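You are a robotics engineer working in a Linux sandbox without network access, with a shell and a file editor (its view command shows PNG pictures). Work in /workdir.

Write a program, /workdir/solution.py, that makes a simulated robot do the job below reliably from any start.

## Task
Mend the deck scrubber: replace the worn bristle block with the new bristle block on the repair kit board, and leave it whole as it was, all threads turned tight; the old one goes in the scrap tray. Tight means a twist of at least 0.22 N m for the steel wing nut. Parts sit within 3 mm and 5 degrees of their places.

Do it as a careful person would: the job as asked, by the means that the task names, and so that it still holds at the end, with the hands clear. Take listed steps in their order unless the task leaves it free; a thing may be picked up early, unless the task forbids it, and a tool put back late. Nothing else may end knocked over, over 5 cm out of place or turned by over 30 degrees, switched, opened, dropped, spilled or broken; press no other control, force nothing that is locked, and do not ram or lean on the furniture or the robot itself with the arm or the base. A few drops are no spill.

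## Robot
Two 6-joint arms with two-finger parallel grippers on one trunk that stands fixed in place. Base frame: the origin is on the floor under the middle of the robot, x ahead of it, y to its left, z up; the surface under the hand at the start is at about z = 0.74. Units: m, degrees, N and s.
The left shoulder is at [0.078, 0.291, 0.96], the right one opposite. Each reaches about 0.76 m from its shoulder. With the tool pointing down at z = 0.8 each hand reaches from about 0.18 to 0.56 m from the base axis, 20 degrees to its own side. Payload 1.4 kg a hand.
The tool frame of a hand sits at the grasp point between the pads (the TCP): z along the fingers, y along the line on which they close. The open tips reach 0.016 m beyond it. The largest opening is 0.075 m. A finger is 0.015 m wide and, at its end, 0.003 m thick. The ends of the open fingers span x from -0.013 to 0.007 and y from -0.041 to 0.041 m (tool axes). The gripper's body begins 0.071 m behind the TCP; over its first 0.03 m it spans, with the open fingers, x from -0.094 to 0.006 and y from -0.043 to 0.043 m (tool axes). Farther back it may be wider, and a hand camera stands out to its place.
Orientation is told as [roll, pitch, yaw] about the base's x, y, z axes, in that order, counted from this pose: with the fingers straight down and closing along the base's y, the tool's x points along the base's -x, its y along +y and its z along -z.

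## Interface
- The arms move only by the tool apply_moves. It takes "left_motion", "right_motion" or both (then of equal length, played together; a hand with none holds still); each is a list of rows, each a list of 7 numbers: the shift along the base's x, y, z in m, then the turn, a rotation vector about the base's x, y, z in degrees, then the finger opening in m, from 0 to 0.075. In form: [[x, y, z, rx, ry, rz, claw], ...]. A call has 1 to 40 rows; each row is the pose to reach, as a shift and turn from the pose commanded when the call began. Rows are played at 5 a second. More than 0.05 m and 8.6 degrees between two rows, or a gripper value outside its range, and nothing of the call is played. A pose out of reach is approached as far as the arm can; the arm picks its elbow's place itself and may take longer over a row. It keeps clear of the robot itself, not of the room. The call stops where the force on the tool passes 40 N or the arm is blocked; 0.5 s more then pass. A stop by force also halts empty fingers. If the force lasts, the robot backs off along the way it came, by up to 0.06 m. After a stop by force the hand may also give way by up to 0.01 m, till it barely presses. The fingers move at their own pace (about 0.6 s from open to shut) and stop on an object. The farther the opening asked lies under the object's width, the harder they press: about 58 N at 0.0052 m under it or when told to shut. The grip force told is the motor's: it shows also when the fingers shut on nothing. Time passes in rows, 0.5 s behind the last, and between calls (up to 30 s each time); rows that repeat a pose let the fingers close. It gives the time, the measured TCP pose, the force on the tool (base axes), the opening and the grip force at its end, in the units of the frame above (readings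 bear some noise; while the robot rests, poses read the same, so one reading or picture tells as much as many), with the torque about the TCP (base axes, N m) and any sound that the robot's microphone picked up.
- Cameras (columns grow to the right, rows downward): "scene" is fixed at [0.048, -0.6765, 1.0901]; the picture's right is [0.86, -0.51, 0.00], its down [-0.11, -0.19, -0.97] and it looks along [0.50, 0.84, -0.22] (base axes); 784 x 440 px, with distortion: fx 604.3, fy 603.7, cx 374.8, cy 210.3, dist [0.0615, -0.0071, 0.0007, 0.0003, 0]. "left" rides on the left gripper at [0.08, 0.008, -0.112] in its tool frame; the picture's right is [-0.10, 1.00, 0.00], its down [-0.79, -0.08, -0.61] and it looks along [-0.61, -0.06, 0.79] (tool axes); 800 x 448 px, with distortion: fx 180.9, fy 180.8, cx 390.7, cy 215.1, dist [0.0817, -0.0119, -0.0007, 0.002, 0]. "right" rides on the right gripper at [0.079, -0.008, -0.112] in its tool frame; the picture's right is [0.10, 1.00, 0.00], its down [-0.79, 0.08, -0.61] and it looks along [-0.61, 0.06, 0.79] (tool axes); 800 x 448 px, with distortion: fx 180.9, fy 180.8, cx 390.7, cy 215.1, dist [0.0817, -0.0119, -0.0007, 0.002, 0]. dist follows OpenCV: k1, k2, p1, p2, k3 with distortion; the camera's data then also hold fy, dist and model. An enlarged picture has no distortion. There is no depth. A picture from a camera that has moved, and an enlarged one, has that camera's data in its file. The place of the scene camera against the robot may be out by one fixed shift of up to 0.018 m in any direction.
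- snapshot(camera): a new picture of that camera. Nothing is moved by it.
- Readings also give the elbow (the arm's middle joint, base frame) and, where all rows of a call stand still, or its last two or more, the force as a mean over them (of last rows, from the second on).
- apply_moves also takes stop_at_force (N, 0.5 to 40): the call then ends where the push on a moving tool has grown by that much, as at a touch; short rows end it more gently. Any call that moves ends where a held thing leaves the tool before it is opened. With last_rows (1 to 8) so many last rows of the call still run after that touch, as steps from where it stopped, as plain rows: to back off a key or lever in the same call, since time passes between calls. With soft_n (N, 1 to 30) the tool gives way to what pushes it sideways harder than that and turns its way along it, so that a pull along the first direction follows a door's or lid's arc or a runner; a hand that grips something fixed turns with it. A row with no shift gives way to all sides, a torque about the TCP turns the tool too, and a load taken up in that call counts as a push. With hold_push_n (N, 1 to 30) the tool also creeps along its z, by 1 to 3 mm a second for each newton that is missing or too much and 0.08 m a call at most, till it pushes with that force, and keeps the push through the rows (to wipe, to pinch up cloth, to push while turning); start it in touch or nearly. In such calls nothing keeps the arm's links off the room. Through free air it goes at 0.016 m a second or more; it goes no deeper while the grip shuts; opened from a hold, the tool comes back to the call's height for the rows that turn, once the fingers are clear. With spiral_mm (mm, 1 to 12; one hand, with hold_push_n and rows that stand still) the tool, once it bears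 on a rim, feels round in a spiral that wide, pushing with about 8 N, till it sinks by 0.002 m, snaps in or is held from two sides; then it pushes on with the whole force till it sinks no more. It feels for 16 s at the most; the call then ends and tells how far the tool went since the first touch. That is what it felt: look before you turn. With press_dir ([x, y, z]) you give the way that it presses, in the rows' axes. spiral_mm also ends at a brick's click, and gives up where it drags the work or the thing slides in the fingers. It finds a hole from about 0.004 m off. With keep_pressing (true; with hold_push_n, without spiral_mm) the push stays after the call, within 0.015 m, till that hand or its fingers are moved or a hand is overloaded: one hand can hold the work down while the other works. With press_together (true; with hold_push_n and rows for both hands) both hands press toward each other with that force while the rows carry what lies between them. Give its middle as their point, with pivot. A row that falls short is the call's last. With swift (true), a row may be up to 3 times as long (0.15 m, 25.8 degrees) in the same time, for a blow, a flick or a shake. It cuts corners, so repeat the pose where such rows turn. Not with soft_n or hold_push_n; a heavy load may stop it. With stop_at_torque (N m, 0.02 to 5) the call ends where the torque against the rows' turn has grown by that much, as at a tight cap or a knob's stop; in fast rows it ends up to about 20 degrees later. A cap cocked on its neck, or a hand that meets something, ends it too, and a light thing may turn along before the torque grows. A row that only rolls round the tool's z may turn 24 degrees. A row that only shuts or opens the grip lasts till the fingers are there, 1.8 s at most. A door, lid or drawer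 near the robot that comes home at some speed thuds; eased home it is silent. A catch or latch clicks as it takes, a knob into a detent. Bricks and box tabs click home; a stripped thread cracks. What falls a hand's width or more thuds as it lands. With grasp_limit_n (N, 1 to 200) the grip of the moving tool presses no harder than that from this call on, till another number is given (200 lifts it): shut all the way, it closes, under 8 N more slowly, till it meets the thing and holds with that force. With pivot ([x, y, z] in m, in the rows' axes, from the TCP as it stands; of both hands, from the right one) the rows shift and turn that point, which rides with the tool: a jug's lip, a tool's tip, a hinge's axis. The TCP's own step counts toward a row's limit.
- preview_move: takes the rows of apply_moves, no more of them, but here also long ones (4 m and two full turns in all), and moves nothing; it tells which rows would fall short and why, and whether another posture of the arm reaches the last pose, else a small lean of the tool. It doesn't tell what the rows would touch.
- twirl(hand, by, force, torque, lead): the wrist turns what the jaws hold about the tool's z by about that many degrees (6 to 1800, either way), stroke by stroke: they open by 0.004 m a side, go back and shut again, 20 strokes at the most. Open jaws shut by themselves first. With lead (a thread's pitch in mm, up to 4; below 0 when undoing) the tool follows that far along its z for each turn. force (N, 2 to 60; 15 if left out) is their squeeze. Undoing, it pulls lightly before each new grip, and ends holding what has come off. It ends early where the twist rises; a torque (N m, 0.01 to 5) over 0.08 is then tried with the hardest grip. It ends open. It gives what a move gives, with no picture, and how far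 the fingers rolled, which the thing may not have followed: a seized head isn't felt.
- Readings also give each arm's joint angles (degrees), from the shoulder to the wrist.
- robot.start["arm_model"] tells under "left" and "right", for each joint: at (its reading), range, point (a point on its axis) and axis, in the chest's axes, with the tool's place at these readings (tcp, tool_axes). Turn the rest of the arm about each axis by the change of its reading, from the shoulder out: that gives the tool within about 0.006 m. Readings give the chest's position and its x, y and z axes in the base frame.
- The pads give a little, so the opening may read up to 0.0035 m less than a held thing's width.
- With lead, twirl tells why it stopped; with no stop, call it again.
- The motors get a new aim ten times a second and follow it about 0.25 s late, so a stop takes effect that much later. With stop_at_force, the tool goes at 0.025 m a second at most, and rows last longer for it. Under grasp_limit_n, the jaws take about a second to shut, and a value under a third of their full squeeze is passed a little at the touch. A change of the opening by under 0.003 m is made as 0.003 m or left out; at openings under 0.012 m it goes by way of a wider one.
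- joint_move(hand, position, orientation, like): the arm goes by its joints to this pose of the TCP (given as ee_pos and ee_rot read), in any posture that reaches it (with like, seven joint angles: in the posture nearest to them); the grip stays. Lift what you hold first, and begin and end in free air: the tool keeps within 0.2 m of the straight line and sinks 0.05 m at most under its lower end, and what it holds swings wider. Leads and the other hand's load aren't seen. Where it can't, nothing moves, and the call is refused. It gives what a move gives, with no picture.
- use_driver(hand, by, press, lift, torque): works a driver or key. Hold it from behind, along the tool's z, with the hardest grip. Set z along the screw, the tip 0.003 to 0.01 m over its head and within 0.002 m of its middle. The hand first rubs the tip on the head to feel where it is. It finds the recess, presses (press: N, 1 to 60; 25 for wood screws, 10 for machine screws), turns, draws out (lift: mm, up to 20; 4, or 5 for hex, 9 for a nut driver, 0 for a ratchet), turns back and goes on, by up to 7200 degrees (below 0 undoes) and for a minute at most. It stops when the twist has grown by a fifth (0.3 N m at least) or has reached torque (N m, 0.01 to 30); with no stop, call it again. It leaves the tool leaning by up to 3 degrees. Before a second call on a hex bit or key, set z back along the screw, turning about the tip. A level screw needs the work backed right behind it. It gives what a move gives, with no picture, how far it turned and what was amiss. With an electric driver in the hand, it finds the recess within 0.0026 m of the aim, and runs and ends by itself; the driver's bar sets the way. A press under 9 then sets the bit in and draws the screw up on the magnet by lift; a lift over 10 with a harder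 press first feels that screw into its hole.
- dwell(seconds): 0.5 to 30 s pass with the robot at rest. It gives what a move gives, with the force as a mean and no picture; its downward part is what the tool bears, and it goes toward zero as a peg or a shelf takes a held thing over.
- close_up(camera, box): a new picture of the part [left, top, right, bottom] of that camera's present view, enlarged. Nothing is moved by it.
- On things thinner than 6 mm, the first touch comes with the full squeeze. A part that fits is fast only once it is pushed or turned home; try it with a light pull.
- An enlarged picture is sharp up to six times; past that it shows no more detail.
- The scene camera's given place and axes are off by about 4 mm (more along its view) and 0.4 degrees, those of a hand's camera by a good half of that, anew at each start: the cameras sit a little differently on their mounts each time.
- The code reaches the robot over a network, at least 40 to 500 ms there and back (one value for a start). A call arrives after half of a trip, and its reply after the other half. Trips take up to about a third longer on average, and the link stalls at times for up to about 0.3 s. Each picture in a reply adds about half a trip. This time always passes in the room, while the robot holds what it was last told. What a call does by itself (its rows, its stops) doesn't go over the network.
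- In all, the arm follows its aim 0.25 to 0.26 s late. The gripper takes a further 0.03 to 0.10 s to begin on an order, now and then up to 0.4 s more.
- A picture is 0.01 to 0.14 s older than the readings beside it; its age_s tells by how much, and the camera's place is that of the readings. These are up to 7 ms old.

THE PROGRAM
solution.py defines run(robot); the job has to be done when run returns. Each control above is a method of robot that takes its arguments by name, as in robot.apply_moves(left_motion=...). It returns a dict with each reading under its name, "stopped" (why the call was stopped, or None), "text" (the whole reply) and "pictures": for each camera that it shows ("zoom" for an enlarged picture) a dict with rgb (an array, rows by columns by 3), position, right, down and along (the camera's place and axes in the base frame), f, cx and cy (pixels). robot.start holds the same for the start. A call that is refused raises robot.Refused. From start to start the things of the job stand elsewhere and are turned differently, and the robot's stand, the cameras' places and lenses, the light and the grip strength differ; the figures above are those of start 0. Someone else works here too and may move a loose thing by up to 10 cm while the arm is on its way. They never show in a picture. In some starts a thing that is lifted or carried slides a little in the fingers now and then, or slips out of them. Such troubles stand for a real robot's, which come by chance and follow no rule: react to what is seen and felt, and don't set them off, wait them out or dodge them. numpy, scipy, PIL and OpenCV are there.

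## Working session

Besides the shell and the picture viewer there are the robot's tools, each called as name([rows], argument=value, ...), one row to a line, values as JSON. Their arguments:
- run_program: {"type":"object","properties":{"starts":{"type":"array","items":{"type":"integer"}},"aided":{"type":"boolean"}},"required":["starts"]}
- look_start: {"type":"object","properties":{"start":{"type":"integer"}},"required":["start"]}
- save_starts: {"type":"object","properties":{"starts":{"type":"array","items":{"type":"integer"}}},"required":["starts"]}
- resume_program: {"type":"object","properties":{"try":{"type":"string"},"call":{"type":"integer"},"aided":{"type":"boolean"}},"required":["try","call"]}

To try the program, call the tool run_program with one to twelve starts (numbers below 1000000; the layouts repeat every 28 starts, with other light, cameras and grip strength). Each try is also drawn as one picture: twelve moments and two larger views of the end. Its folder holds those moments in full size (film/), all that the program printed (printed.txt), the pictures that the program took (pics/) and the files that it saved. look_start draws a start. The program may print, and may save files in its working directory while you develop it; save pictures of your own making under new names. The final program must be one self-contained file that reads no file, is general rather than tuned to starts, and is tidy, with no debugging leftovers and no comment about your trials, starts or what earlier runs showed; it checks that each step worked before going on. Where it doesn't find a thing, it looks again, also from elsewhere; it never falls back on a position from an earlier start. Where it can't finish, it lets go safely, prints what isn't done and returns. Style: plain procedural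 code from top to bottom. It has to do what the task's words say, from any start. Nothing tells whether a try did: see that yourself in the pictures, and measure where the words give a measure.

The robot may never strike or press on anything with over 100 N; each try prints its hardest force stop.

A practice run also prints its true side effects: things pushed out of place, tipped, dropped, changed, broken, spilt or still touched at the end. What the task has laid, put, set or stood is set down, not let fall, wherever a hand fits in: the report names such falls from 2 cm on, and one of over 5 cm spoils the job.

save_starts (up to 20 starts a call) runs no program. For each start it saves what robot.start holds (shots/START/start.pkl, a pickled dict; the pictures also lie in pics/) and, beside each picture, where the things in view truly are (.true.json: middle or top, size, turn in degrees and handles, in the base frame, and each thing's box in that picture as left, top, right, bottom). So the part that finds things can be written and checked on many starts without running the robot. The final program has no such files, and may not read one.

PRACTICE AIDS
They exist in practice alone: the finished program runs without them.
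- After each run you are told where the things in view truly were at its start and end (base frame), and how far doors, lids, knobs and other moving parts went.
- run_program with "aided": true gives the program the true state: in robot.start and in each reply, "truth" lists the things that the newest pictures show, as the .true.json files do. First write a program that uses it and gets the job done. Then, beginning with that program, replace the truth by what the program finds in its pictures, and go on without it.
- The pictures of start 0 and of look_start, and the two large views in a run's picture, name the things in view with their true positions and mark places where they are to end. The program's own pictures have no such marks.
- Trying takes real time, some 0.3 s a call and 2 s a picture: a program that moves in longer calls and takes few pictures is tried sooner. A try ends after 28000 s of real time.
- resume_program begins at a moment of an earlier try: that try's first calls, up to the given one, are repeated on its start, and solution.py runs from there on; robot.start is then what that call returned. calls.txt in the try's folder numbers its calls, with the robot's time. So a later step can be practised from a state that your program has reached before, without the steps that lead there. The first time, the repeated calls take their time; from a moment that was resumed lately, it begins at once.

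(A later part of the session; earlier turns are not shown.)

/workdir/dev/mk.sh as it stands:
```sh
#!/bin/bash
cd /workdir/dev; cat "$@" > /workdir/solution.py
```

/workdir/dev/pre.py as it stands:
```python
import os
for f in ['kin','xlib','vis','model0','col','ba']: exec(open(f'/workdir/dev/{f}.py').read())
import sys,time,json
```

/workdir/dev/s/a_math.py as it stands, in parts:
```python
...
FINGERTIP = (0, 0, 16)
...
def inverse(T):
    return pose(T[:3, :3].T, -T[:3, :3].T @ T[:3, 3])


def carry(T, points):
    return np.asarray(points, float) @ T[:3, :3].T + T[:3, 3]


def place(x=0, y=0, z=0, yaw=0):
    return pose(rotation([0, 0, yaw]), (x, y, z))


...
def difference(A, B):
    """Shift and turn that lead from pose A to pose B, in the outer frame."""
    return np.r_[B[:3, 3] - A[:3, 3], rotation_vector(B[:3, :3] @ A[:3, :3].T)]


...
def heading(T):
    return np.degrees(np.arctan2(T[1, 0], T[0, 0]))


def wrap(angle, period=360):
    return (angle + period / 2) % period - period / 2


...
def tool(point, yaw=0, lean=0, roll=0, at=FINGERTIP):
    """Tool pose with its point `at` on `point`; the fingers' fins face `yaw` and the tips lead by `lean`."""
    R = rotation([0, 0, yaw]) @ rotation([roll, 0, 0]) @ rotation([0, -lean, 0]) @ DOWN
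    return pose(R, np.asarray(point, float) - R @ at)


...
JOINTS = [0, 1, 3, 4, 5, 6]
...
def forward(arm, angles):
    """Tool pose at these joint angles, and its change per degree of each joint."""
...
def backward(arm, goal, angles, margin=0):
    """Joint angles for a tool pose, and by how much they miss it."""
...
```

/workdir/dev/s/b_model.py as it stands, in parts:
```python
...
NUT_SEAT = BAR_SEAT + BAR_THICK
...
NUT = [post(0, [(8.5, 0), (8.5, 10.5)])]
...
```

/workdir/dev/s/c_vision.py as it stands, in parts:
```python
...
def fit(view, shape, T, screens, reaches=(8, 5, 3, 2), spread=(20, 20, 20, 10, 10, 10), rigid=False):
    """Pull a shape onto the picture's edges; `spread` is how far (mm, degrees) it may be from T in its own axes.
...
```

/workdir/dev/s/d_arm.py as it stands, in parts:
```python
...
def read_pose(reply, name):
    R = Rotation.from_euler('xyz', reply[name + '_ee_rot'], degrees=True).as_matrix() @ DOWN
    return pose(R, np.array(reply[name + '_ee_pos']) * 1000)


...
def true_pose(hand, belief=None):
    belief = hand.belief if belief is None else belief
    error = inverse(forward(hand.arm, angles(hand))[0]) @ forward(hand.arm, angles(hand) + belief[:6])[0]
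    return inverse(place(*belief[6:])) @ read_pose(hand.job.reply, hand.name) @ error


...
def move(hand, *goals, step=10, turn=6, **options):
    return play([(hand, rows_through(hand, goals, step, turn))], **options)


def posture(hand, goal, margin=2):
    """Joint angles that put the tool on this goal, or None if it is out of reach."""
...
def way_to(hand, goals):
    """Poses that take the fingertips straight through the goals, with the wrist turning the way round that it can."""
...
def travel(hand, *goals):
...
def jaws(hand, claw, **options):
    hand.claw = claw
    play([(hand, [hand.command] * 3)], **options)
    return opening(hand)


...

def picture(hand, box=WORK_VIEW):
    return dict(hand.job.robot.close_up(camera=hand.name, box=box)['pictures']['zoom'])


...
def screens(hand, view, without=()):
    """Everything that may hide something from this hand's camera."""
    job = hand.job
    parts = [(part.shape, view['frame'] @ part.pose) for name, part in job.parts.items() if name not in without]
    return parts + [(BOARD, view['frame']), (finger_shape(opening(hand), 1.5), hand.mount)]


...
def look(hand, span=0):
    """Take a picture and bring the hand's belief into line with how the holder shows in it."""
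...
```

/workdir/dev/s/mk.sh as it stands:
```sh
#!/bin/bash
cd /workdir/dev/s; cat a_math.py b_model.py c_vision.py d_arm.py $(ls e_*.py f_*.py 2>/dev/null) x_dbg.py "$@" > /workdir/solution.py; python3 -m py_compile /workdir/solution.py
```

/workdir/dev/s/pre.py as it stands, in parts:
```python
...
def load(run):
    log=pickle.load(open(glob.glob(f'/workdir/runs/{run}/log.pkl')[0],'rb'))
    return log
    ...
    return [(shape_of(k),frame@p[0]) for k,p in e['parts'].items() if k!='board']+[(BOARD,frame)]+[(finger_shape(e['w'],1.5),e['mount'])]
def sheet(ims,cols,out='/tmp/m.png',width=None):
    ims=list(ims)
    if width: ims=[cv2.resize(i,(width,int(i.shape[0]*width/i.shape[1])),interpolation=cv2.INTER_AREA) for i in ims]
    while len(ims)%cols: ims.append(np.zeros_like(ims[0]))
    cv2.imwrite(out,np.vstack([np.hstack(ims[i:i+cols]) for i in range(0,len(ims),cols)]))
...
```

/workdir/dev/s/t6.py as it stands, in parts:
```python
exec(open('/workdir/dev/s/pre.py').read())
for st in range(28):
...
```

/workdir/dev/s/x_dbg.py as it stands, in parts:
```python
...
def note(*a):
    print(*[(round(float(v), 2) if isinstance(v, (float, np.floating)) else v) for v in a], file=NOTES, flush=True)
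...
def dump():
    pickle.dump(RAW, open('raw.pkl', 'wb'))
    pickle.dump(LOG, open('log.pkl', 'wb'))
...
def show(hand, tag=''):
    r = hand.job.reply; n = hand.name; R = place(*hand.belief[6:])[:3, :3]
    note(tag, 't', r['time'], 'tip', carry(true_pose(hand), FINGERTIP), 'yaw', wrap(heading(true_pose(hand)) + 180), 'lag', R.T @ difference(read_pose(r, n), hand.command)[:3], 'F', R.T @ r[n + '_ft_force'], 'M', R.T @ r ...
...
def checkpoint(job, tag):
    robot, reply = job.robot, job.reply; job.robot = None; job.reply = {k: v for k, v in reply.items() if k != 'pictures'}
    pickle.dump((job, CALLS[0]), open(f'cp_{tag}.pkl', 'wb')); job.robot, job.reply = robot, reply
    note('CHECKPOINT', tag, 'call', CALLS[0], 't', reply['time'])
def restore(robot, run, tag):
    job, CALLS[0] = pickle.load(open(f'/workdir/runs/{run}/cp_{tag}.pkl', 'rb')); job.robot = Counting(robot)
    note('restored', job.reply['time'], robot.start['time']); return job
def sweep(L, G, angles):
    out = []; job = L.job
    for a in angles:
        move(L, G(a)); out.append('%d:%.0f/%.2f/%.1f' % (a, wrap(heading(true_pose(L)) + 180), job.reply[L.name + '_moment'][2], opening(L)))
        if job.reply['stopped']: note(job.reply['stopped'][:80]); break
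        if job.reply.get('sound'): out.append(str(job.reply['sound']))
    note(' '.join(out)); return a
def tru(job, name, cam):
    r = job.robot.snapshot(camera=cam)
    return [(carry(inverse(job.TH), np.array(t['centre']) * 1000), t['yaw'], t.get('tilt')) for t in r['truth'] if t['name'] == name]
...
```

```bash
cd /workdir; ls runs | tail -2; cat runs/022*/notes.txt | grep -v ^look | cut -c1-250
```

```text
021_start0
022_start0
mount right [ 1.18  0.54 -0.99 -0.11  0.01  0.07] 0.32
mount left [-4.1  -1.03  1.49  0.13 -0.02 -0.11] 0.32
nut [ 1.04  0.01 34.59] -3.72 0.49 118
wing t 636.0 tip [ 1.1  13.4  47.69] yaw -94.02 lag [ 0.11  0.28 -4.55] F [ 0.68 -0.82  1.2 ] M [-0.03  0.05  0.  ] w 2.6 57.8  
-60:-61/-0.08/2.6 -30:-31/-0.07/2.6 0:-1/-0.03/2.6
held [ 0. -0. -0.  0.  0. -0.] 0.0 0
CHECKPOINT pinched call 465 t 641.6
lift t 644.2 tip [-13.66  -0.33  50.29] yaw -0.46 lag [-0.24 -0.05 -4.19] F [-0.5  -0.09 -0.6 ] M [-0.04  0.02 -0.04] w 2.6 58.0  
[(array([ 0., -1., 47.]), 1.0, 1)] [(array([22., -1., 20.]), -89.0, 0)]
lift t 646.1 tip [-13.96  -0.36  50.4 ] yaw -0.26 lag [-0.01 -0.01 -1.29] F [ 6.44 -3.6  -0.5 ] M [-0.03  0.02 -0.03] w 2.6 58.3  
[(array([ 0., -1., 47.]), 1.0, 1)] [(array([22., -1., 20.]), -89.0, 0)]
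lift t 648.2 tip [-13.19  -1.13  56.87] yaw -0.26 lag [-0.73  0.78 -1.79] F [-2.99  0.95 -0.9 ] M [-0.02 -0.07 -0.04] w 2.6 58.3  
[(array([ 0., -2., 54.]), 1.0, 1)] [(array([22., -1., 20.]), -89.0, 0)]
held [ 0. -0. -0. -0. -0. -0.] 0.0 0
CHECKPOINT lifted call 475 t 648.2
over t 664.5 tip [-12.59   1.77  55.96] yaw -1.09 lag [ 0.79  0.14 -0.78] F [-3.75  3.26 -1.7 ] M [ 0.    0.01 -0.01] w 2.6 58.2  
[(array([ 1.,  0., 54.]), 0.0, 1)]
down 41.0 t 667.5 tip [-12.41   1.38  56.15] yaw -1.09 lag [ 0.29 -0.42 -4.08] F [-5.06  2.58  0.1 ] M [ 0.01 -0.01 -0.01] w 2.6 57.7  
[ 0.86  0.05 43.38] [(array([ 1., -1., 55.]), 0.0, 1)]
down 39.0 t 669.0 tip [-12.84   1.7   54.26] yaw -1.09 lag [ 0.73 -0.76 -4.17] F [-6.14  4.2  -0.4 ] M [-0.01  0.01  0.  ] w 2.6 57.8  
[ 0.43  0.38 41.49] [(array([ 0., -1., 53.]), 0.0, 1)]
down 37.0 t 670.6 tip [-12.79   1.33  52.36] yaw -1.09 lag [ 0.68 -0.38 -4.27] F [0.41 0.39 0.7 ] M [0.02 0.03 0.02] w 2.6 57.4  
[ 0.48  0.   39.59] [(array([ 1., -1., 51.]), 0.0, 1)]
down 35.5 t 672.1 tip [-12.29   1.1   51.16] yaw -1.09 lag [ 0.21 -0.19 -4.57] F [-1.7  -0.07  1.4 ] M [ 0.03  0.09 -0.03] w 2.6 57.8  
[ 1.01 -0.26 38.41] [(array([ 1., -1., 50.]), 0.0, 1)]
down 34.0 t 673.7 tip [-12.75   1.66  49.67] yaw -1.09 lag [ 0.64 -0.72 -4.57] F [0.3 0.1 1.1] M [ 0.04  0.05 -0.01] w 2.6 57.9  
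[ 0.52  0.33 36.89] [(array([ 1., -1., 49.]), 0.0, 1)]
held [ 0. -0. -0.  0. -0.  0.] 0.0 0
-20:-20/0.06/2.6 -40:-41/0.06/2.6 -60:-61/0.07/2.6 -80:-81/0.09/2.6 -94:-95/0.06/2.6
CHECKPOINT placed call 510 t 685.5
(array([ 0., -1., 46.]), -93.0, 0)
wing t 703.6 tip [ -1.08 -12.99  47.74] yaw 86.54 lag [-0.16 -2.83 -4.94] F [ 0.68 -1.11  2.1 ] M [0.04 0.06 0.01] w 2.6 58.4  
60:60/0.05/2.6 30:30/0.07/2.6 0:0/0.10/2.6 -30:-29/0.07/2.6 -60:-59/0.05/2.6 -94:-93/0.06/2.6
(array([ 0., -1., 45.]), 88.0, 0)
```

```bash
cd /workdir/dev/s; cat > t7.py <<'EOF'
exec(open('/workdir/dev/s/pre.py').read())
import matplotlib; matplotlib.use('Agg'); import matplotlib.pyplot as plt
raw=pickle.load(open('/workdir/runs/021_start0/raw.pkl','rb'))
raw=[r for r in raw if r['hand']=='left']
Q=[];L=[];T=[]
for r in raw:
    q=np.array(r['r']['left_joint angles'])[JOINTS]; arm=r['arm']; P=read_pose(r['r'],'left')
    F,J=forward(arm,q)
    qc=backward(arm,r['cmd']@inverse(P)@F,q)[0]
    Q.append(q);L.append(qc-q);T.append(r['r']['time'])
Q=np.array(Q);L=np.array(L);dQ=np.diff(Q,axis=0,prepend=Q[:1])
fig,ax=plt.subplots(2,6,figsize=(18,7))
for j in range(6):
    ax[0,j].plot(np.sign(dQ[:,j])*np.sqrt(np.abs(dQ[:,j])),L[:,j],'.',ms=3); ax[0,j].set_xlim(-5,5); ax[0,j].grid()
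    ax[1,j].plot(L[225:290,j],'.-'); ax[1,j].plot(np.clip(dQ[225:290,j],-1,1),'.-',alpha=.4); ax[1,j].grid()
plt.tight_layout(); plt.savefig('/tmp/m.png',dpi=85)
print(raw[100]['r']['text'])
EOF
python3 t7.py
```

```text
Traceback (most recent call last):
  File "/workdir/dev/s/t7.py", line 2, in <module>
    import matplotlib; matplotlib.use('Agg'); import matplotlib.pyplot as plt
    ^^^^^^^^^^^^^^^^^
ModuleNotFoundError: No module named 'matplotlib'
```

View /tmp/m.png

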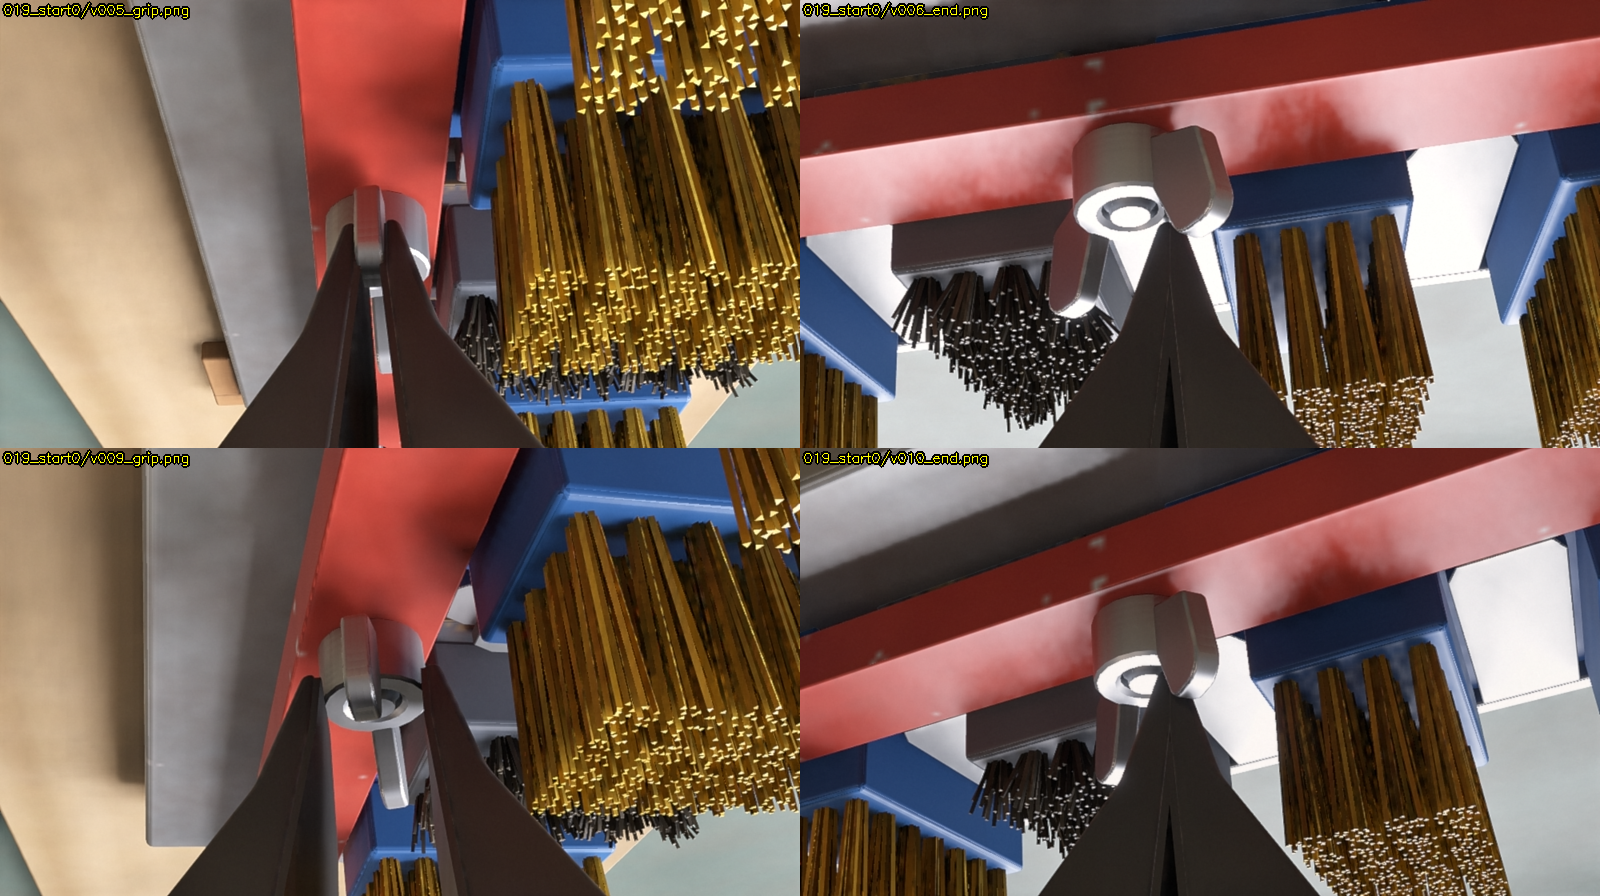

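```bash
cd /workdir/dev/s; cat > t7.py <<'EOF'
exec(open('/workdir/dev/s/pre.py').read())
raw=pickle.load(open('/workdir/runs/021_start0/raw.pkl','rb'))
raw=[r for r in raw if r['hand']=='left']
Q=[];L=[];T=[];C=[];W=[]
for r in raw:
    q=np.array(r['r']['left_joint angles'])[JOINTS]; arm=r['arm']; P=read_pose(r['r'],'left')
    F,J=forward(arm,q)
    qc=backward(arm,r['cmd']@inverse(P)@F,q)[0]
    Q.append(q);L.append(qc-q);T.append(r['r']['time']);C.append(difference(P,r['cmd'])[:3]);W.append(r['r']['left_gripper_width']*1000)
Q=np.array(Q);L=np.array(L);dQ=np.diff(Q,axis=0,prepend=Q[:1])
for i in range(218,262): print('%.1f w%.0f'%(T[i],W[i]),'dQ',dQ[i].round(1),'lag',L[i],C[i].round(1))
print(raw[100]['r']['text'])
for j in range(6):
    print(j,[ (np.round(np.mean(L[m,j]),2),np.round(np.std(L[m,j]),2)) for m in (dQ[:,j]>1,dQ[:,j]<-1)])
EOF
python3 t7.py
```

```text
344.8 w3 dQ [-0.5 -0.1  0.2  0.   1.2 14.5] lag [-0.07  0.5  -0.74  0.12 -0.24  0.71] [ 1.4 -1.6 -1. ]
346.4 w3 dQ [-0.5 -0.1  0.1  0.7  1.5 19.5] lag [-0.04  0.27 -0.3  -0.3  -0.18  0.63] [ 1.7 -1.7 -1. ]
347.9 w3 dQ [-0.4 -0.6  1.1  0.5  1.4 19.4] lag [-0.09  0.3  -0.31 -0.29 -0.18  0.77] [ 2.1 -1.4 -1.1]
349.5 w3 dQ [-0.2 -0.4  0.9  0.7  0.6 15. ] lag [-0.14  0.32 -0.37 -0.3  -0.12  0.52] [ 2.8 -0.8 -1. ]
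350.7 w3 dQ [ 0.  -0.3  0.5  0.6  0.5  9.9] lag [-0.28  0.32 -0.36 -0.31 -0.26  0.58] [ 3.2 -0.2 -0.9]
351.8 w3 dQ [-0.1 -0.8  1.4 -0.1  0.1 10.1] lag [-0.2   0.64 -0.92  0.16 -0.25  0.48] [ 3.  -0.6 -1.1]
353.2 w3 dQ [-0.1 -0.1  0.3  1.5 -0.1 14.8] lag [-0.11  0.16 -0.06 -0.57 -0.13  0.73] [ 2.9 -0.8 -0.9]
354.6 w3 dQ [ 0.1 -0.6  1.1  0.8 -0.7 16.2] lag [-0.03  0.29 -0.25 -0.44  0.2   0.62] [ 3.  -0.4 -1.3]
357.0 w9 dQ [ 0.   0.   0.   0.1  0.  -0.1] lag [-0.04  0.23 -0.09 -0.61  0.24  0.81] [ 3.3 -0.3 -1.5]
358.3 w9 dQ [-0.1 -1.1 -2.5  3.2  0.   0.4] lag [ 0.01 -0.05 -0.25  0.2   0.18  0.38] [0.9 0.2 1.4]
364.3 w9 dQ [   3.2    1.4   -2.7   -2.7   -8.4 -176.9] lag [-0.12  0.04 -0.52  0.14 -0.32 -0.52] [ 1.9 -1.   1.8]
366.1 w9 dQ [-0.1  0.1 -0.6  0.  -0.3 -0.2] lag [ 0.01  0.15 -0.27  0.05 -0.06 -0.26] [ 0.7 -0.7 -0.1]
368.0 w9 dQ [ 0.   0.8  3.2 -4.   0.  -0.1] lag [ 0.05  0.66 -0.69  0.09 -0.02 -0.24] [ 1.2 -1.2 -2.4]
369.0 w9 dQ [ 0.1  0.2 -0.1 -0.1  0.1 -0.1] lag [-0.06  0.54 -0.67  0.19 -0.09 -0.2 ] [ 1.3 -0.4 -1.6]
370.0 w9 dQ [ 0.   0.   0.3 -0.2  0.   0. ] lag [-0.05  0.64 -1.02  0.39 -0.05 -0.15] [ 1.8 -0.8 -0.8]
371.6 w3 dQ [ 0.   0.2 -0.3  0.2  0.   0.1] lag [-0.03  0.51 -0.79  0.31 -0.05 -0.24] [ 1.4 -0.7 -0.7]
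373.1 w3 dQ [-0.4  0.3 -0.6 -1.2  1.1 18.9] lag [ 0.01  0.7  -1.21  0.54 -0.21  0.51] [ 1.  -1.8 -0.6]
374.5 w3 dQ [-0.4  0.8 -1.5  0.1  1.3 17.5] lag [ 0.    0.49 -0.8   0.14 -0.18  0.61] [ 1.2 -1.8 -0.7]
376.0 w3 dQ [-0.3  0.3 -0.7  0.   1.  11.8] lag [-0.07  0.37 -0.5  -0.19 -0.3   0.44] [ 1.6 -1.7 -1.1]
377.1 w3 dQ [-0.2  0.   0.  -0.1  0.9  9.5] lag [-0.15  0.41 -0.53 -0.19 -0.39  0.66] [ 1.8 -1.5 -1.2]
378.5 w3 dQ [-0.5 -0.2  0.4 -0.3  1.  14.4] lag [-0.03  0.69 -1.05  0.24 -0.1   0.69] [ 1.9 -1.8 -1.2]
380.1 w3 dQ [-0.5  0.   0.1  0.7  1.7 19.6] lag [-0.02  0.39 -0.54 -0.2  -0.26  0.58] [ 1.9 -2.2 -0.9]
381.6 w3 dQ [-0.5 -0.5  0.9  0.7  1.3 19.4] lag [-0.03  0.33 -0.46 -0.19 -0.19  0.67] [ 2.  -1.8 -0.7]
383.0 w3 dQ [-0.1 -0.6  1.   0.5  0.8 14.9] lag [-0.18  0.42 -0.61 -0.08 -0.15  0.53] [ 2.9 -0.6 -0.7]
384.2 w3 dQ [-0.1 -0.4  0.8  0.5  0.2  9.9] lag [-0.09  0.53 -0.79  0.04 -0.19  0.62] [ 2.7 -1.4 -0.8]
385.4 w3 dQ [-0.1  0.   0.1  1.   0.2 10. ] lag [-0.13  0.07  0.09 -0.67 -0.15  0.56] [ 2.7 -0.8 -0.9]
386.9 w3 dQ [-0.1 -0.5  0.9  0.9 -0.2 14.8] lag [-0.02  0.01  0.25 -0.74  0.02  0.77] [ 2.2 -0.9 -1.2]
388.3 w3 dQ [ 0.2 -0.7  1.4  0.5 -0.5 16.4] lag [-0.05  0.18 -0.16 -0.41  0.13  0.65] [ 2.7 -0.4 -0.8]
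390.3 w9 dQ [-0.1 -0.1  0.4 -0.7 -0.1 -0.1] lag [ 0.04  0.26 -0.59  0.34  0.27  0.66] [ 1.5 -0.1  0.3]
391.6 w9 dQ [ 0.  -1.4 -1.8  3.3  0.   0.1] lag [-0.03  0.39 -1.5   1.06  0.19  0.49] [ 2.6 -0.3  3.2]
397.6 w9 dQ [   3.     1.5   -3.5   -2.3   -8.7 -176.9] lag [ 0.04  0.3  -1.11  0.64  0.02 -0.28] [ 1.8 -1.3  2.4]
399.4 w9 dQ [ 0.   0.1 -0.3  0.1  0.   0. ] lag [-0.02  0.31 -0.97  0.6  -0.34 -0.23] [ 0.9 -1.5  1.6]
400.4 w9 dQ [ 0.   0.  -0.4  0.1  0.   0. ] lag [-0.02  0.36 -0.89  0.69 -0.45 -0.32] [ 0.1 -1.3  0.8]
402.3 w9 dQ [ 0.   1.1  2.5 -3.5  0.   0. ] lag [-0.06  0.46 -0.41  0.1  -0.44 -0.25] [ 0.2 -1.  -2.1]
403.3 w9 dQ [ 0.   0.   0.1 -0.2  0.   0. ] lag [-0.08  0.59 -0.57  0.21 -0.55 -0.3 ] [ 0.1 -1.1 -2.5]
404.2 w9 dQ [ 0.1  0.   0.3 -0.3  0.   0. ] lag [-0.1   0.7  -0.85  0.5  -0.57 -0.37] [ 0.2 -0.9 -2.2]
405.8 w3 dQ [-0.2  0.1 -0.1  0.2 -0.2 -0.3] lag [ 0.03  0.67 -0.92  0.44 -0.37 -0.02] [ 0.3 -1.7 -1.6]
407.4 w3 dQ [-0.3  1.  -1.9 -0.1  0.9 18.8] lag [ 0.06  0.21 -0.07 -0.45 -0.26  0.76] [ 0.3 -2.1 -1.6]
408.8 w3 dQ [-0.4  0.4 -0.6 -0.6  1.2 17.5] lag [-0.02  0.5  -0.56 -0.12 -0.26  0.87] [ 0.9 -1.9 -1.8]
409.9 w3 dQ [-0.3  0.4 -0.7  0.1  1.  11.9] lag [-0.05  0.18 -0.08 -0.45 -0.3   0.65] [ 1.  -1.7 -1.3]
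411.2 w3 dQ [-0.2 -0.2  0.3 -0.4  1.1  9.6] lag [-0.06  0.46 -0.59 -0.11 -0.49  0.74] [ 1.1 -2.4 -1.3]
412.6 w3 dQ [-0.4 -0.1  0.2 -0.1  1.3 14.5] lag [-0.13  0.48 -0.56 -0.14 -0.56  0.76] [ 1.4 -2.1 -1.5]
414.2 w3 dQ [-0.7 -0.3  0.6  0.3  1.2 19.6] lag [ 0.02  0.57 -0.73  0.03 -0.15  0.61] [ 1.5 -2.  -1.6]
415.8 w3 dQ [-0.2 -0.6  0.9  0.6  1.4 19.4] lag [-0.16  0.57 -0.63 -0.06 -0.19  0.72] [ 2.3 -0.9 -1.9]
time: 159.8
left_ee_pos: [0.4751, 0.0634, 0.8319]
left_ee_rot: [0.9, -5.5, -93.3]
left_ft_force: [-5.8, 3.6, 0.1]
left_moment: [-0.04, 0.04, 0.05]
left_gripper_width: 0.0099
left_finger_force: 0.1
left_joint angles: [32.8, 54.4, 0.0, 58.1, 64.0, 85.7, -60.3]
left_elbow: [0.2571, 0.173, 1.1138]
right_ee_pos: [0.2968, -0.3298, 0.9656]
right_ee_rot: [-0.2, -9.9, 0.1]
right_ft_force: [-0.2, 0.3, 0.3]
right_moment: [-0.03, 0.02, 0.0]
right_gripper_width: 0.0749
right_finger_force: 0.1
right_joint angles: [-6.5, -6.8, 0.0, 113.3, 63.6, 89.1, -6.5]
right_elbow: [0.0491, -0.2989, 1.2221]
left joints allow a turn about the tool's z of: [50.0, -180.0]
chest position: [0.0001, -0.0001, 0.96]
chest axes: [[1.0, 0.0, 0.0], [0.0, 1.0, 0.0], [0.0, 0.0, 1.0]]
0 [(np.float64(-0.04), np.float64(0.09)), (np.float64(-0.04), np.float64(0.06))]
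1 [(np.float64(0.24), np.float64(0.23)), (np.float64(-0.05), np.float64(0.23))]
2 [(np.float64(-0.45), np.float64(0.36)), (np.float64(-0.51), np.float64(0.42))]
3 [(np.float64(0.13), np.float64(0.47)), (np.float64(0.16), np.float64(0.41))]
4 [(np.float64(0.01), np.float64(0.58)), (np.float64(-0.23), np.float64(0.13))]
5 [(np.float64(0.64), np.float64(0.52)), (np.float64(-0.37), np.float64(0.14))]
```

```bash
cd /workdir/dev/s; python3 - <<'EOF'
s=open('d_arm.py').read()
s=s.replace('''def picture(hand''','''def correct(hand, gain):
    """Make up in later moves for what the soft joints have missed the last goal by. Tells the miss."""
    miss = difference(true_pose(hand), hand.goal)
    if VERBOSE: note('   miss', miss)
    hand.trim += gain * (np.clip(miss, -5, 5).reshape(2, 3) @ place(*hand.belief[6:])[:3, :3].T).ravel()
    return miss[:3]


def raised(T, height):
    return place(z=height) @ T


def descend(hand, goal, heights=(6, 0)):
    """Come down on a goal in stages, each of which corrects the one before. Tells the miss at the end."""
    for height in heights:
        correct(hand, 0.8)
        move(hand, raised(goal, height), step=5)
    return correct(hand, 0)


def picture(hand''')
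open('d_arm.py','w').write(s)
EOF
cat > e12.py <<'EOF'
HUB = lambda z, a: place(yaw=a) @ tool((-2, 0, z + 2), 0, 40, at=(6.3, 0, 16))
WING = lambda z, a: place(yaw=a) @ tool((-14, 0, z + 12), 0, 5)
def nut_in(hand, view, z0):
    job = hand.job; scr = screens(hand, view, ['nut'])
    fits = [fit(view, NUT, view['frame'] @ place(z=z0, yaw=a), scr, (6, 4, 3, 2), (.3, .3, 2, .1, .1, 10)) for a in range(0, 180, 12)]
    T, s, n = max(fits, key=lambda f: f[1] * f[2] ** .5); job.parts['nut'].pose = N = inverse(view['frame']) @ T
    note('nut', N[:3, 3], wrap(heading(N) + 90, 180), s, n, sorted([round(f[1] * f[2] ** .5, 1) for f in fits])[::-1][:6]); return wrap(heading(N) + 90, 180)
def run(robot):
    job = restore(robot, '022_start0', 'placed'); L = job.left; hub = False; w = 86; zn = 35.5; turned = 0
    for k in range(24):
        G = HUB if hub else WING
        L.claw = 22 if hub else 10; travel(L, G(zn + 22, min(w, 86))); view = look(L); nut_in(L, view, zn)
        t = tru(job, 'steel wing nut', 'left')[0]; w = wrap(t[1] - 4, 180) + 4; note(k, t, w, zn, turned)
        job.parts['nut'].pose = place(z=zn, yaw=w + 90); w0 = w
        note(descend(L, G(zn, min(w, 86)))); jaws(L, 0); show(L, 'hub' if hub else 'wing')
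        if hub:
            a = sweep(L, lambda a: HUB(zn, a), [a for a in range(50, -10, -4) if a < w]); hub = False; w = a + 20
        else:
            stop = move(L, *[WING(zn - .3, a) for a in np.linspace(min(w, 86), -94, int((w + 94) / 6) + 2)[1:]], stop_at_torque=0.3)
            show(L, 'end'); w = wrap(heading(true_pose(L)) + 180)
            if stop:
                if 30 < w < 58: hub = True
                else:
                    checkpoint(job, 'tight%d' % k); a = w
                    for i in range(8):
                        a -= 2; move(L, WING(zn, a)); show(L, 'more'); note(tru(job, 'steel wing nut', 'left'))
                    if abs(job.reply['left_moment'][2]) > .4: break
                    w = a
        turned += w0 - w; zn = max(NUT_SEAT, 35.5 - (turned + 94) / 360 * 1.25); w = wrap(w - 4, 180) + 4
        jaws(L, 22 if G is HUB else 10); move(L, raised(L.goal, 24))
    jaws(L, 10); move(L, raised(L.goal, 24)); note(tru(job, 'steel wing nut', 'left')); checkpoint(job, 'end')
    dump()
EOF
./mk.sh e12.py
```

```text
(no output)
```

resume_program(try="022_start0", call=510, aided=true)

```text
start 0: the program crashed; ended at 942 s after 108 calls; force stops 0; side effects: none; picture: runs/023_start0/film.png
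truly, at the start (base frame, m): bristle block middle [0.51, 0.134, 0.787], turned -90.0 degrees; bristle block middle [0.51, 0.078, 0.787], turned -90.0 degrees; bristle block middle [0.542, -0.215, 0.775], turned 134.0 degrees; bristle block middle [0.51, -0.034, 0.787], turned -90.0 degrees; clamp bar middle [0.476, 0.05, 0.772], turned -90.0 degrees; steel wing nut middle [0.476, 0.05, 0.788], turned -90.0 degrees; worn bristle block middle [0.51, 0.022, 0.778], turned -90.0 degrees; scrap top [0.505, 0.285, 0.753], turned -90.0 degrees; scrubber holder middle [0.497, 0.05, 0.769], turned -90.0 degrees; repair kit board middle [0.49, 0.05, 0.747], turned -90.0 degrees; scrap tray middle [0.505, 0.285, 0.763], turned -90.0 degrees
truly, at the end (base frame, m): bristle block middle [0.511, 0.134, 0.787], turned -90.0 degrees; bristle block middle [0.512, 0.078, 0.787], turned -90.0 degrees; bristle block middle [0.543, -0.215, 0.775], turned 134.0 degrees; bristle block middle [0.511, -0.033, 0.787], turned -90.0 degrees; clamp bar middle [0.477, 0.05, 0.772], turned -90.0 degrees; steel wing nut middle [0.478, 0.051, 0.79], turned -132.0 degrees; worn bristle block middle [0.509, 0.022, 0.778], turned -89.0 degrees; scrap top [0.506, 0.285, 0.753], turned -90.0 degrees; scrubber holder middle [0.499, 0.051, 0.769], turned -90.0 degrees; repair kit board middle [0.491, 0.05, 0.747], turned -90.0 degrees; scrap tray middle [0.506, 0.285, 0.763], turned -90.0 degrees; blue work t-shirt middle [0.457, -0.553, 0.784], its own corners (two of the hem, then the upper outer ends) [[0.466, -0.647, 0.743], [0.439, -0.543, 0.742], [0.586, -0.634, 0.752], [0.398, -0.622, 0.741]], the middle of its top edge [0.49, -0.443, 0.745], 12% lying open
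Traceback (most recent call last):
  File "solution.py", line 671, in run
    L.claw = 22 if hub else 10; travel(L, G(zn + 22, min(w, 86))); view = look(L); nut_in(L, view, zn)
                                ~~~~~~^^^^^^^^^^^^^^^^^^^^^^^^^^^
  File "solution.py", line 454, in travel
    stopped = move(hand, *way_to(hand, goals), step=35, turn=8)
                          ~~~~~~^^^^^^^^^^^^^
  File "solution.py", line 442, in way_to
    raise Trouble('a place is out of reach of the %s hand' % hand.name)
<run_path>.Trouble: a place is out of reach of the left hand
```

```bash
cd /workdir; ls runs | tail -1; cat runs/023*/notes.txt | grep -v ^look | cut -c1-290
```

```text
023_start0
restored 685.5 685.5
nut [ 0.19 -0.05 36.09] 86.46 0.67 56 [np.float64(5.0), np.float64(4.2), np.float64(2.8), np.float64(2.7), np.float64(2.6), np.float64(2.6)]
0 (array([ 0., -1., 46.]), -93.0, 0) 87.0 35.5 0
[-0.28 -0.62 -0.81]
wing t 697.1 tip [ -1.05 -12.97  47.41] yaw 86.09 lag [ 0.38 -0.26 -4.33] F [-5.73  2.76  1.  ] M [-0.03  0.08  0.03] w 2.6 57.7  
end t 704.5 tip [ 0.29 16.76 47.1 ] yaw -93.26 lag [ 1.12 -1.7  -4.31] F [ 4.82 -2.93  1.6 ] M [0.11 0.05 0.09] w 2.6 57.9  
RESYNC [  1.61 -17.71  -2.53   2.99  -3.73 108.45] 0.0749
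right_finger_force: 0.0
right_joint angles: [-7.3, -8.7, 0.0, 115.5, 61.9, 90.1, -5.9]
right_elbow: [0.0399, -0.2968, 1.2211]
left joints allow a turn about the tool's z of: [130.0, -110.0]
chest position: [0.0001, -0.0001, 0.96]
chest axes: [[1.0, 0.0, 0.0], [0.0, 1.0, 0.0], [0.0, 0.0, 1.0]]
nut [-0.22 -0.39 34.02] 87.04 0.67 62 [np.float64(5.3), np.float64(4.9), np.float64(3.2), np.float64(3.2), np.float64(3.2), np.float64(3.1)]
1 (array([ 0., -1., 45.]), 88.0, 0) 88.0 34.55 180.26
[ 2.68 -0.66 -6.57]
wing t 719.6 tip [ -0.12 -14.73  53.08] yaw 86.34 lag [  4.17  -3.2  -10.22] F [ 1.23  0.75 14.5 ] M [ 0.05  0.03 -0.01] w 0.0 41.4  
end t 726.6 tip [-13.8   -4.16  52.58] yaw -91.52 lag [ 19.07  13.22 -10.27] F [-4.38 -6.93 20.  ] M [-0.05 -0.01  0.02] w 0.0 41.7  
RESYNC [ 0.76 -3.53  2.4   0.77 -0.82  3.95] th: 0.0749
right_finger_force: 0.0
right_joint angles: [-7.3, -8.7, 0.0, 115.5, 62.0, 90.1, -5.9]
right_elbow: [0.0399, -0.2968, 1.2211]
left joints allow a turn about the tool's z of: [50.0, 0.0]
chest position: [0.0001, -0.0001, 0.96]
chest axes: [[1.0, 0.0, 0.0], [0.0, 1.0, 0.0], [0.0, 0.0, 1.0]]
nut [-0.26  0.01 34.04] 16.67 0.64 51 [np.float64(4.6), np.float64(4.3), np.float64(3.5), np.float64(3.2), np.float64(3.1), np.float64(3.1)]
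2 (array([ 0., -1., 45.]), 17.0, 0) 17.0 33.92 359.78
[-1.49  2.27 -6.78]
wing t 742.4 tip [-13.31  -4.52  52.5 ] yaw 17.38 lag [-1.49 -0.25 -7.15] F [-6.    3.47  5.8 ] M [ 0.02 -0.04 -0.01] w 0.0 44.6  
end t 747.0 tip [-10.39  14.61  52.58] yaw -92.48 lag [ 9.26 -1.62 -7.63] F [-3.11  1.49  8.3 ] M [-0.04  0.    0.06] w 0.0 44.6  
RESYNC [  1.49 -17.77  -2.38   6.11  -1.25 126.71] 0.0749
right_finger_force: 0.0
right_joint angles: [-7.3, -8.7, 0.0, 115.5, 62.0, 90.1, -5.9]
right_elbow: [0.0399, -0.2968, 1.2211]
left joints allow a turn about the tool's z of: [110.0, -130.0]
chest position: [0.0001, -0.0001, 0.96]
chest axes: [[1.0, 0.0, 0.0], [0.0, 1.0, 0.0], [0.0, 0.0, 1.0]]
nut [-0.29 -0.24 33.41] -51.1 0.73 69 [np.float64(6.1), np.float64(3.8), np.float64(3.7), np.float64(3.3), np.float64(3.3), np.float64(3.2)]
3 (array([ 0., -1., 45.]), -51.0, 0) -51.0 33.54 469.26
[ 0.08 -0.26  0.67]
wing t 758.9 tip [-10.15  11.43  44.83] yaw -50.5 lag [ 2.84 -2.28  1.09] F [-2.13  1.4  -0.4 ] M [ 0.08 -0.04  0.04] w 2.6 57.9  
end t 761.5 tip [-1.24 14.35 45.27] yaw -92.93 lag [ 3.6  -2.16  0.39] F [ 6.78 -5.15  0.2 ] M [ 0.   -0.07  0.05] w 2.6 58.1  
RESYNC [  4.13 -15.19   0.1    5.32  -4.2  112.45] 0.0749
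right_finger_force: 0.0
right_joint angles: [-7.3, -8.7, 0.0, 115.5, 62.0, 90.0, -5.9]
right_elbow: [0.0399, -0.2968, 1.2211]
left joints allow a turn about the tool's z of: [120.0, -110.0]
chest position: [0.0001, -0.0001, 0.96]
chest axes: [[1.0, 0.0, 0.0], [0.0, 1.0, 0.0], [0.0, 0.0, 1.0]]
nut [-0.14 -0.14 33.22] 86.14 0.61 73 [np.float64(5.2), np.float64(5.2), np.float64(3.4), np.float64(3.2), np.float64(2.9), np.float64(2.9)]
4 (array([ 1., -1., 45.]), -93.0, 0) 87.0 33.4 511.19
[-0.99  0.73 -3.47]
wing t 776.7 tip [ -1.9  -13.9   48.91] yaw 86.19 lag [ 0.97 -2.89 -2.64] F [-0.5   0.07  1.3 ] M [ 0.08 -0.04  0.07] w 2.6 58.0  
end t 784.1 tip [-2.21 16.44 48.8 ] yaw -92.76 lag [ 3.05 -5.23 -2.84] F [ 6.13 -4.5   3.8 ] M [0.03 0.05 0.06] w 2.6 58.0  
RESYNC [  2.57 -16.57  -6.     4.5   -4.17 122.46] 0.0749
right_finger_force: 0.1
right_joint angles: [-7.3, -8.7, 0.0, 115.5, 62.0, 90.0, -6.0]
right_elbow: [0.0399, -0.2968, 1.2211]
left joints allow a turn about the tool's z of: [110.0, -120.0]
chest position: [0.0001, -0.0001, 0.96]
chest axes: [[1.0, 0.0, 0.0], [0.0, 1.0, 0.0], [0.0, 0.0, 1.0]]
nut [-0.26 -0.17 32.42] 86.01 0.71 76 [np.float64(6.2), np.float64(5.7), np.float64(3.5), np.float64(3.4), np.float64(3.3), np.float64(3.2)]
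5 (array([ 1., -1., 44.]), 87.0, 0) 87.0 32.77 690.94
[ 6.06 -2.37 -6.86]
wing t 799.5 tip [ -2.61 -13.17  51.63] yaw 86.16 lag [  3.89  -6.46 -11.79] F [-3.43  4.68 16.2 ] M [0.08 0.01 0.  ] w 0.0 42.7  
end t 806.5 tip [-16.52   6.62  51.12] yaw -91.89 lag [ 19.74  -0.19 -11.88] F [-4.54 -3.86 19.9 ] M [-0.01  0.01 -0.02] w 0.0 42.8  
RESYNC [  3.67 -14.    -0.35   5.    -4.94 124.16] 0.0749
right_finger_force: 0.2
right_joint angles: [-7.3, -8.7, 0.0, 115.5, 62.0, 90.0, -6.0]
right_elbow: [0.0399, -0.2968, 1.2211]
left joints allow a turn about the tool's z of: [110.0, -120.0]
chest position: [0.0001, -0.0001, 0.96]
chest axes: [[1.0, 0.0, 0.0], [0.0, 1.0, 0.0], [0.0, 0.0, 1.0]]
nut [-0.29 -0.15 31.78] 87.4 0.66 69 [np.float64(5.5), np.float64(5.5), np.float64(3.4), np.float64(3.4), np.float64(3.4), np.float64(3.3)]
6 (array([ 1., -1., 44.]), -92.0, 0) 88.0 32.15 869.84
[-1.43 -0.94  0.49]
wing t 822.1 tip [ -1.47 -12.76  43.25] yaw 86.5 lag [ 1.25 -4.21  0.56] F [ 0.61 -0.61  2.4 ] M [0.05 0.01 0.07] w 2.9 58.1  
end t 829.5 tip [-1.05 15.98 43.52] yaw -92.89 lag [ 2.71 -4.94 -0.04] F [ 4.76 -4.41  3.2 ] M [-0.11 -0.05  0.05] w 2.9 58.2  
RESYNC [  4.94 -16.1   -1.82   5.64  -5.17 120.96] 0.0749
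right_finger_force: 0.1
right_joint angles: [-7.3, -8.7, 0.0, 115.5, 62.0, 90.0, -6.0]
right_elbow: [0.0399, -0.2968, 1.2211]
left joints allow a turn about the tool's z of: [120.0, -120.0]
chest position: [0.0001, -0.0001, 0.96]
chest axes: [[1.0, 0.0, 0.0], [0.0, 1.0, 0.0], [0.0, 0.0, 1.0]]
nut [-0.26 -0.17 31.18] 87.47 0.65 70 [np.float64(5.4), np.float64(5.4), np.float64(3.6), np.float64(3.4), np.float64(3.1), np.float64(3.0)]
7 (array([ 1., -1., 43.]), 88.0, 0) 88.0 31.53 1050.73
[-2.12  0.23  2.09]
wing t 844.9 tip [ -1.44 -14.06  41.36] yaw 86.46 lag [ 2.88 -4.09  1.35] F [ 3.15 -4.88  3.2 ] M [ 0.09  0.02 -0.01] w 2.9 58.1  
end t 852.3 tip [-1.46 16.48 41.09] yaw -92.82 lag [ 4.67 -6.39  1.2 ] F [-4.54  2.57  1.1 ] M [-0.07 -0.15  0.06] w 2.9 58.1  
RESYNC [  3.92 -16.17   0.24   4.98  -5.57 123.99] 0.0749
right_finger_force: 0.0
right_joint angles: [-7.3, -8.7, 0.0, 115.5, 62.0, 90.0, -6.0]
right_elbow: [0.0399, -0.2968, 1.2211]
left joints allow a turn about the tool's z of: [110.0, -120.0]
chest position: [0.0001, -0.0001, 0.96]
chest axes: [[1.0, 0.0, 0.0], [0.0, 1.0, 0.0], [0.0, 0.0, 1.0]]
nut [-0.3  -0.29 30.3 ] 86.31 0.72 66 [np.float64(5.9), np.float64(5.7), np.float64(3.6), np.float64(3.2), np.float64(3.2), np.float64(3.2)]
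8 (array([ 1., -1., 42.]), -93.0, 0) 87.0 30.9 1231.55
[-1.25  1.26 -3.8 ]
wing t 867.3 tip [ -1.5  -14.91  46.39] yaw 86.58 lag [ 1.01 -2.3  -2.11] F [ 0.16 -0.84  2.5 ] M [0.11 0.01 0.08] w 2.6 58.1  
end t 874.8 tip [-2.65 16.97 45.98] yaw -92.99 lag [ 3.81 -6.01 -1.98] F [-8.03  6.44  1.4 ] M [-0.08 -0.11  0.06] w 2.6 57.8  
RESYNC [  5.27 -14.31  -5.14   5.29  -5.28 122.6 ] 0.0749
right_finger_force: 0.1
right_joint angles: [-7.3, -8.7, 0.0, 115.5, 62.1, 90.0, -6.0]
right_elbow: [0.0399, -0.2968, 1.2211]
left joints allow a turn about the tool's z of: [110.0, -120.0]
chest position: [0.0001, -0.0001, 0.96]
chest axes: [[1.0, 0.0, 0.0], [0.0, 1.0, 0.0], [0.0, 0.0, 1.0]]
nut [-0.29 -0.17 29.65] 85.92 0.68 71 [np.float64(5.7), np.float64(5.6), np.float64(3.4), np.float64(3.2), np.float64(3.2), np.float64(3.2)]
9 (array([ 1., -1., 42.]), 86.0, 0) 86.0 30.27 1411.54
[-0.87 -0.79 -1.3 ]
wing t 889.5 tip [ -1.84 -13.07  43.34] yaw 86.17 lag [ 1.4  -4.2  -0.93] F [-6.26  4.17 -0.1 ] M [ 0.02 -0.01  0.06] w 2.6 58.1  
end t 896.9 tip [-3.02 16.8  43.71] yaw -93.29 lag [ 4.38 -6.09 -1.56] F [ 1.33 -1.66  3.5 ] M [-0.03 -0.    0.02] w 2.6 57.7  
RESYNC [ -0.11 -25.18  -2.13   4.75  -1.78 129.01] 0.0749
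right_finger_force: 0.1
right_joint angles: [-7.3, -8.7, 0.0, 115.5, 62.1, 90.0, -6.0]
right_elbow: [0.0399, -0.2968, 1.2211]
left joints allow a turn about the tool's z of: [110.0, -130.0]
chest position: [0.0001, -0.0001, 0.96]
chest axes: [[1.0, 0.0, 0.0], [0.0, 1.0, 0.0], [0.0, 0.0, 1.0]]
nut [-0.37 -0.16 29.06] 87.02 0.66 66 [np.float64(5.4), np.float64(5.2), np.float64(3.8), np.float64(3.7), np.float64(3.6), np.float64(3.5)]
10 (array([ 1., -1., 41.]), -92.0, 0) 88.0 29.65 1590.83
[-7.44 -5.16 -1.02]
wing t 912.2 tip [ 8.26 -9.2  43.14] yaw 87.04 lag [-13.66 -11.46   1.02] F [ 6.89 -0.68  3.3 ] M [ 0.18 -0.06 -0.01] w 0.0 41.1  
end t 919.4 tip [-18.63 -14.5   43.32] yaw -93.45 lag [17.25 15.77 -0.06] F [-1.44 -8.78  4.6 ] M [-0.06  0.09  0.02] w 0.0 40.2  
RESYNC [ 11.05 -10.38  -3.72   8.51  -5.29 123.24] 0.0749
right_finger_force: 0.0
right_joint angles: [-7.3, -8.7, 0.0, 115.5, 62.1, 90.0, -6.0]
right_elbow: [0.0399, -0.2968, 1.2211]
left joints allow a turn about the tool's z of: [110.0, -120.0]
chest position: [0.0001, -0.0001, 0.96]
chest axes: [[1.0, 0.0, 0.0], [0.0, 1.0, 0.0], [0.0, 0.0, 1.0]]
nut [ 0.04 -0.11 31.59] 48.85 0.62 64 [np.float64(5.0), np.float64(4.9), np.float64(3.5), np.float64(3.5), np.float64(3.3), np.float64(3.3)]
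11 (array([ 2.,  0., 41.]), -131.0, 0) 49.0 29.02 1772.28
[ 0.95 -1.02 -8.68]
wing t 933.4 tip [ -6.56 -12.85  49.56] yaw 50.6 lag [  1.52  -1.13 -12.58] F [-0.06  1.94 19.8 ] M [ 0.08 -0.    0.03] w 0.0 44.9  
end t 939.0 tip [-10.37  -3.74  48.59] yaw -91.14 lag [ 16.52  11.32 -11.98] F [-2.45 -5.76 22.8 ] M [-0.15  0.18  0.1 ] w 0.0 44.6  
```

```bash
cd /workdir; sed -n '1,40p' runs/023_start0/calls.txt | tail -5; grep -n "" runs/023_start0/calls.txt | sed -n '518,526p'; ls runs/023_start0; cat > dev/s/t8.py <<'EOF'
exec(open('/workdir/dev/s/pre.py').read())
job,_=pickle.load(open('/workdir/runs/022_start0/cp_placed.pkl','rb')); L=job.left
WING = lambda z, a: place(yaw=a) @ tool((-14, 0, z + 12), 0, 5)
w=way_to(L,[WING(57,86)])
for G in w:
    print(carry(G,FINGERTIP), G[:3,2], wrap(heading(G)+180), posture(L,G,0))
EOF
python3 dev/s/t8.py
```

```text
36 45.7 s apply_moves
37 46.6 s apply_moves
38 47.6 s apply_moves
39 48.6 s apply_moves
40 50.0 s apply_moves
518:518 706.3 s apply_moves
519:519 707.7 s apply_moves
520:520 710.5 s apply_moves
521:521 710.8 s close_up
522:522 712.0 s snapshot
523:523 716.8 s apply_moves
524:524 717.9 s apply_moves
525:525 719.6 s apply_moves
526:526 726.6 s apply_moves
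calls.txt
film
film.png
notes.txt
pics
printed.txt
solution.py
[ 1.03  9.17 69.12] [ 0.   -0.05 -1.  ] -64.29464204716317 [ 32.16  65.19  39.72  73.25  87.69 -31.24]
[ 0.62  4.54 69.09] [ 0.01 -0.02 -1.  ] -34.208163128917306 [30.69 74.33 21.85 82.8  89.03 -2.64]
[ 0.22 -0.09 69.07] [ 0.01  0.   -1.  ] -4.134220747676181 [29.19 75.94 18.71 85.12 90.4  25.93]
[-0.18 -4.71 69.05] [ 0.01  0.03 -1.  ] 25.915737403296788 [28.23 67.27 35.89 77.36 91.79 55.05]
[-0.58 -9.34 69.02] [ 0.01  0.06 -1.  ] 55.933019718050275 [28.33 60.09 49.55 71.68 93.16 85.22]
[ -0.98 -13.97  69.  ] [ 0.01  0.09 -1.  ] 86.0 [ 29.84  54.61  59.66  67.98  94.47 116.81]
```

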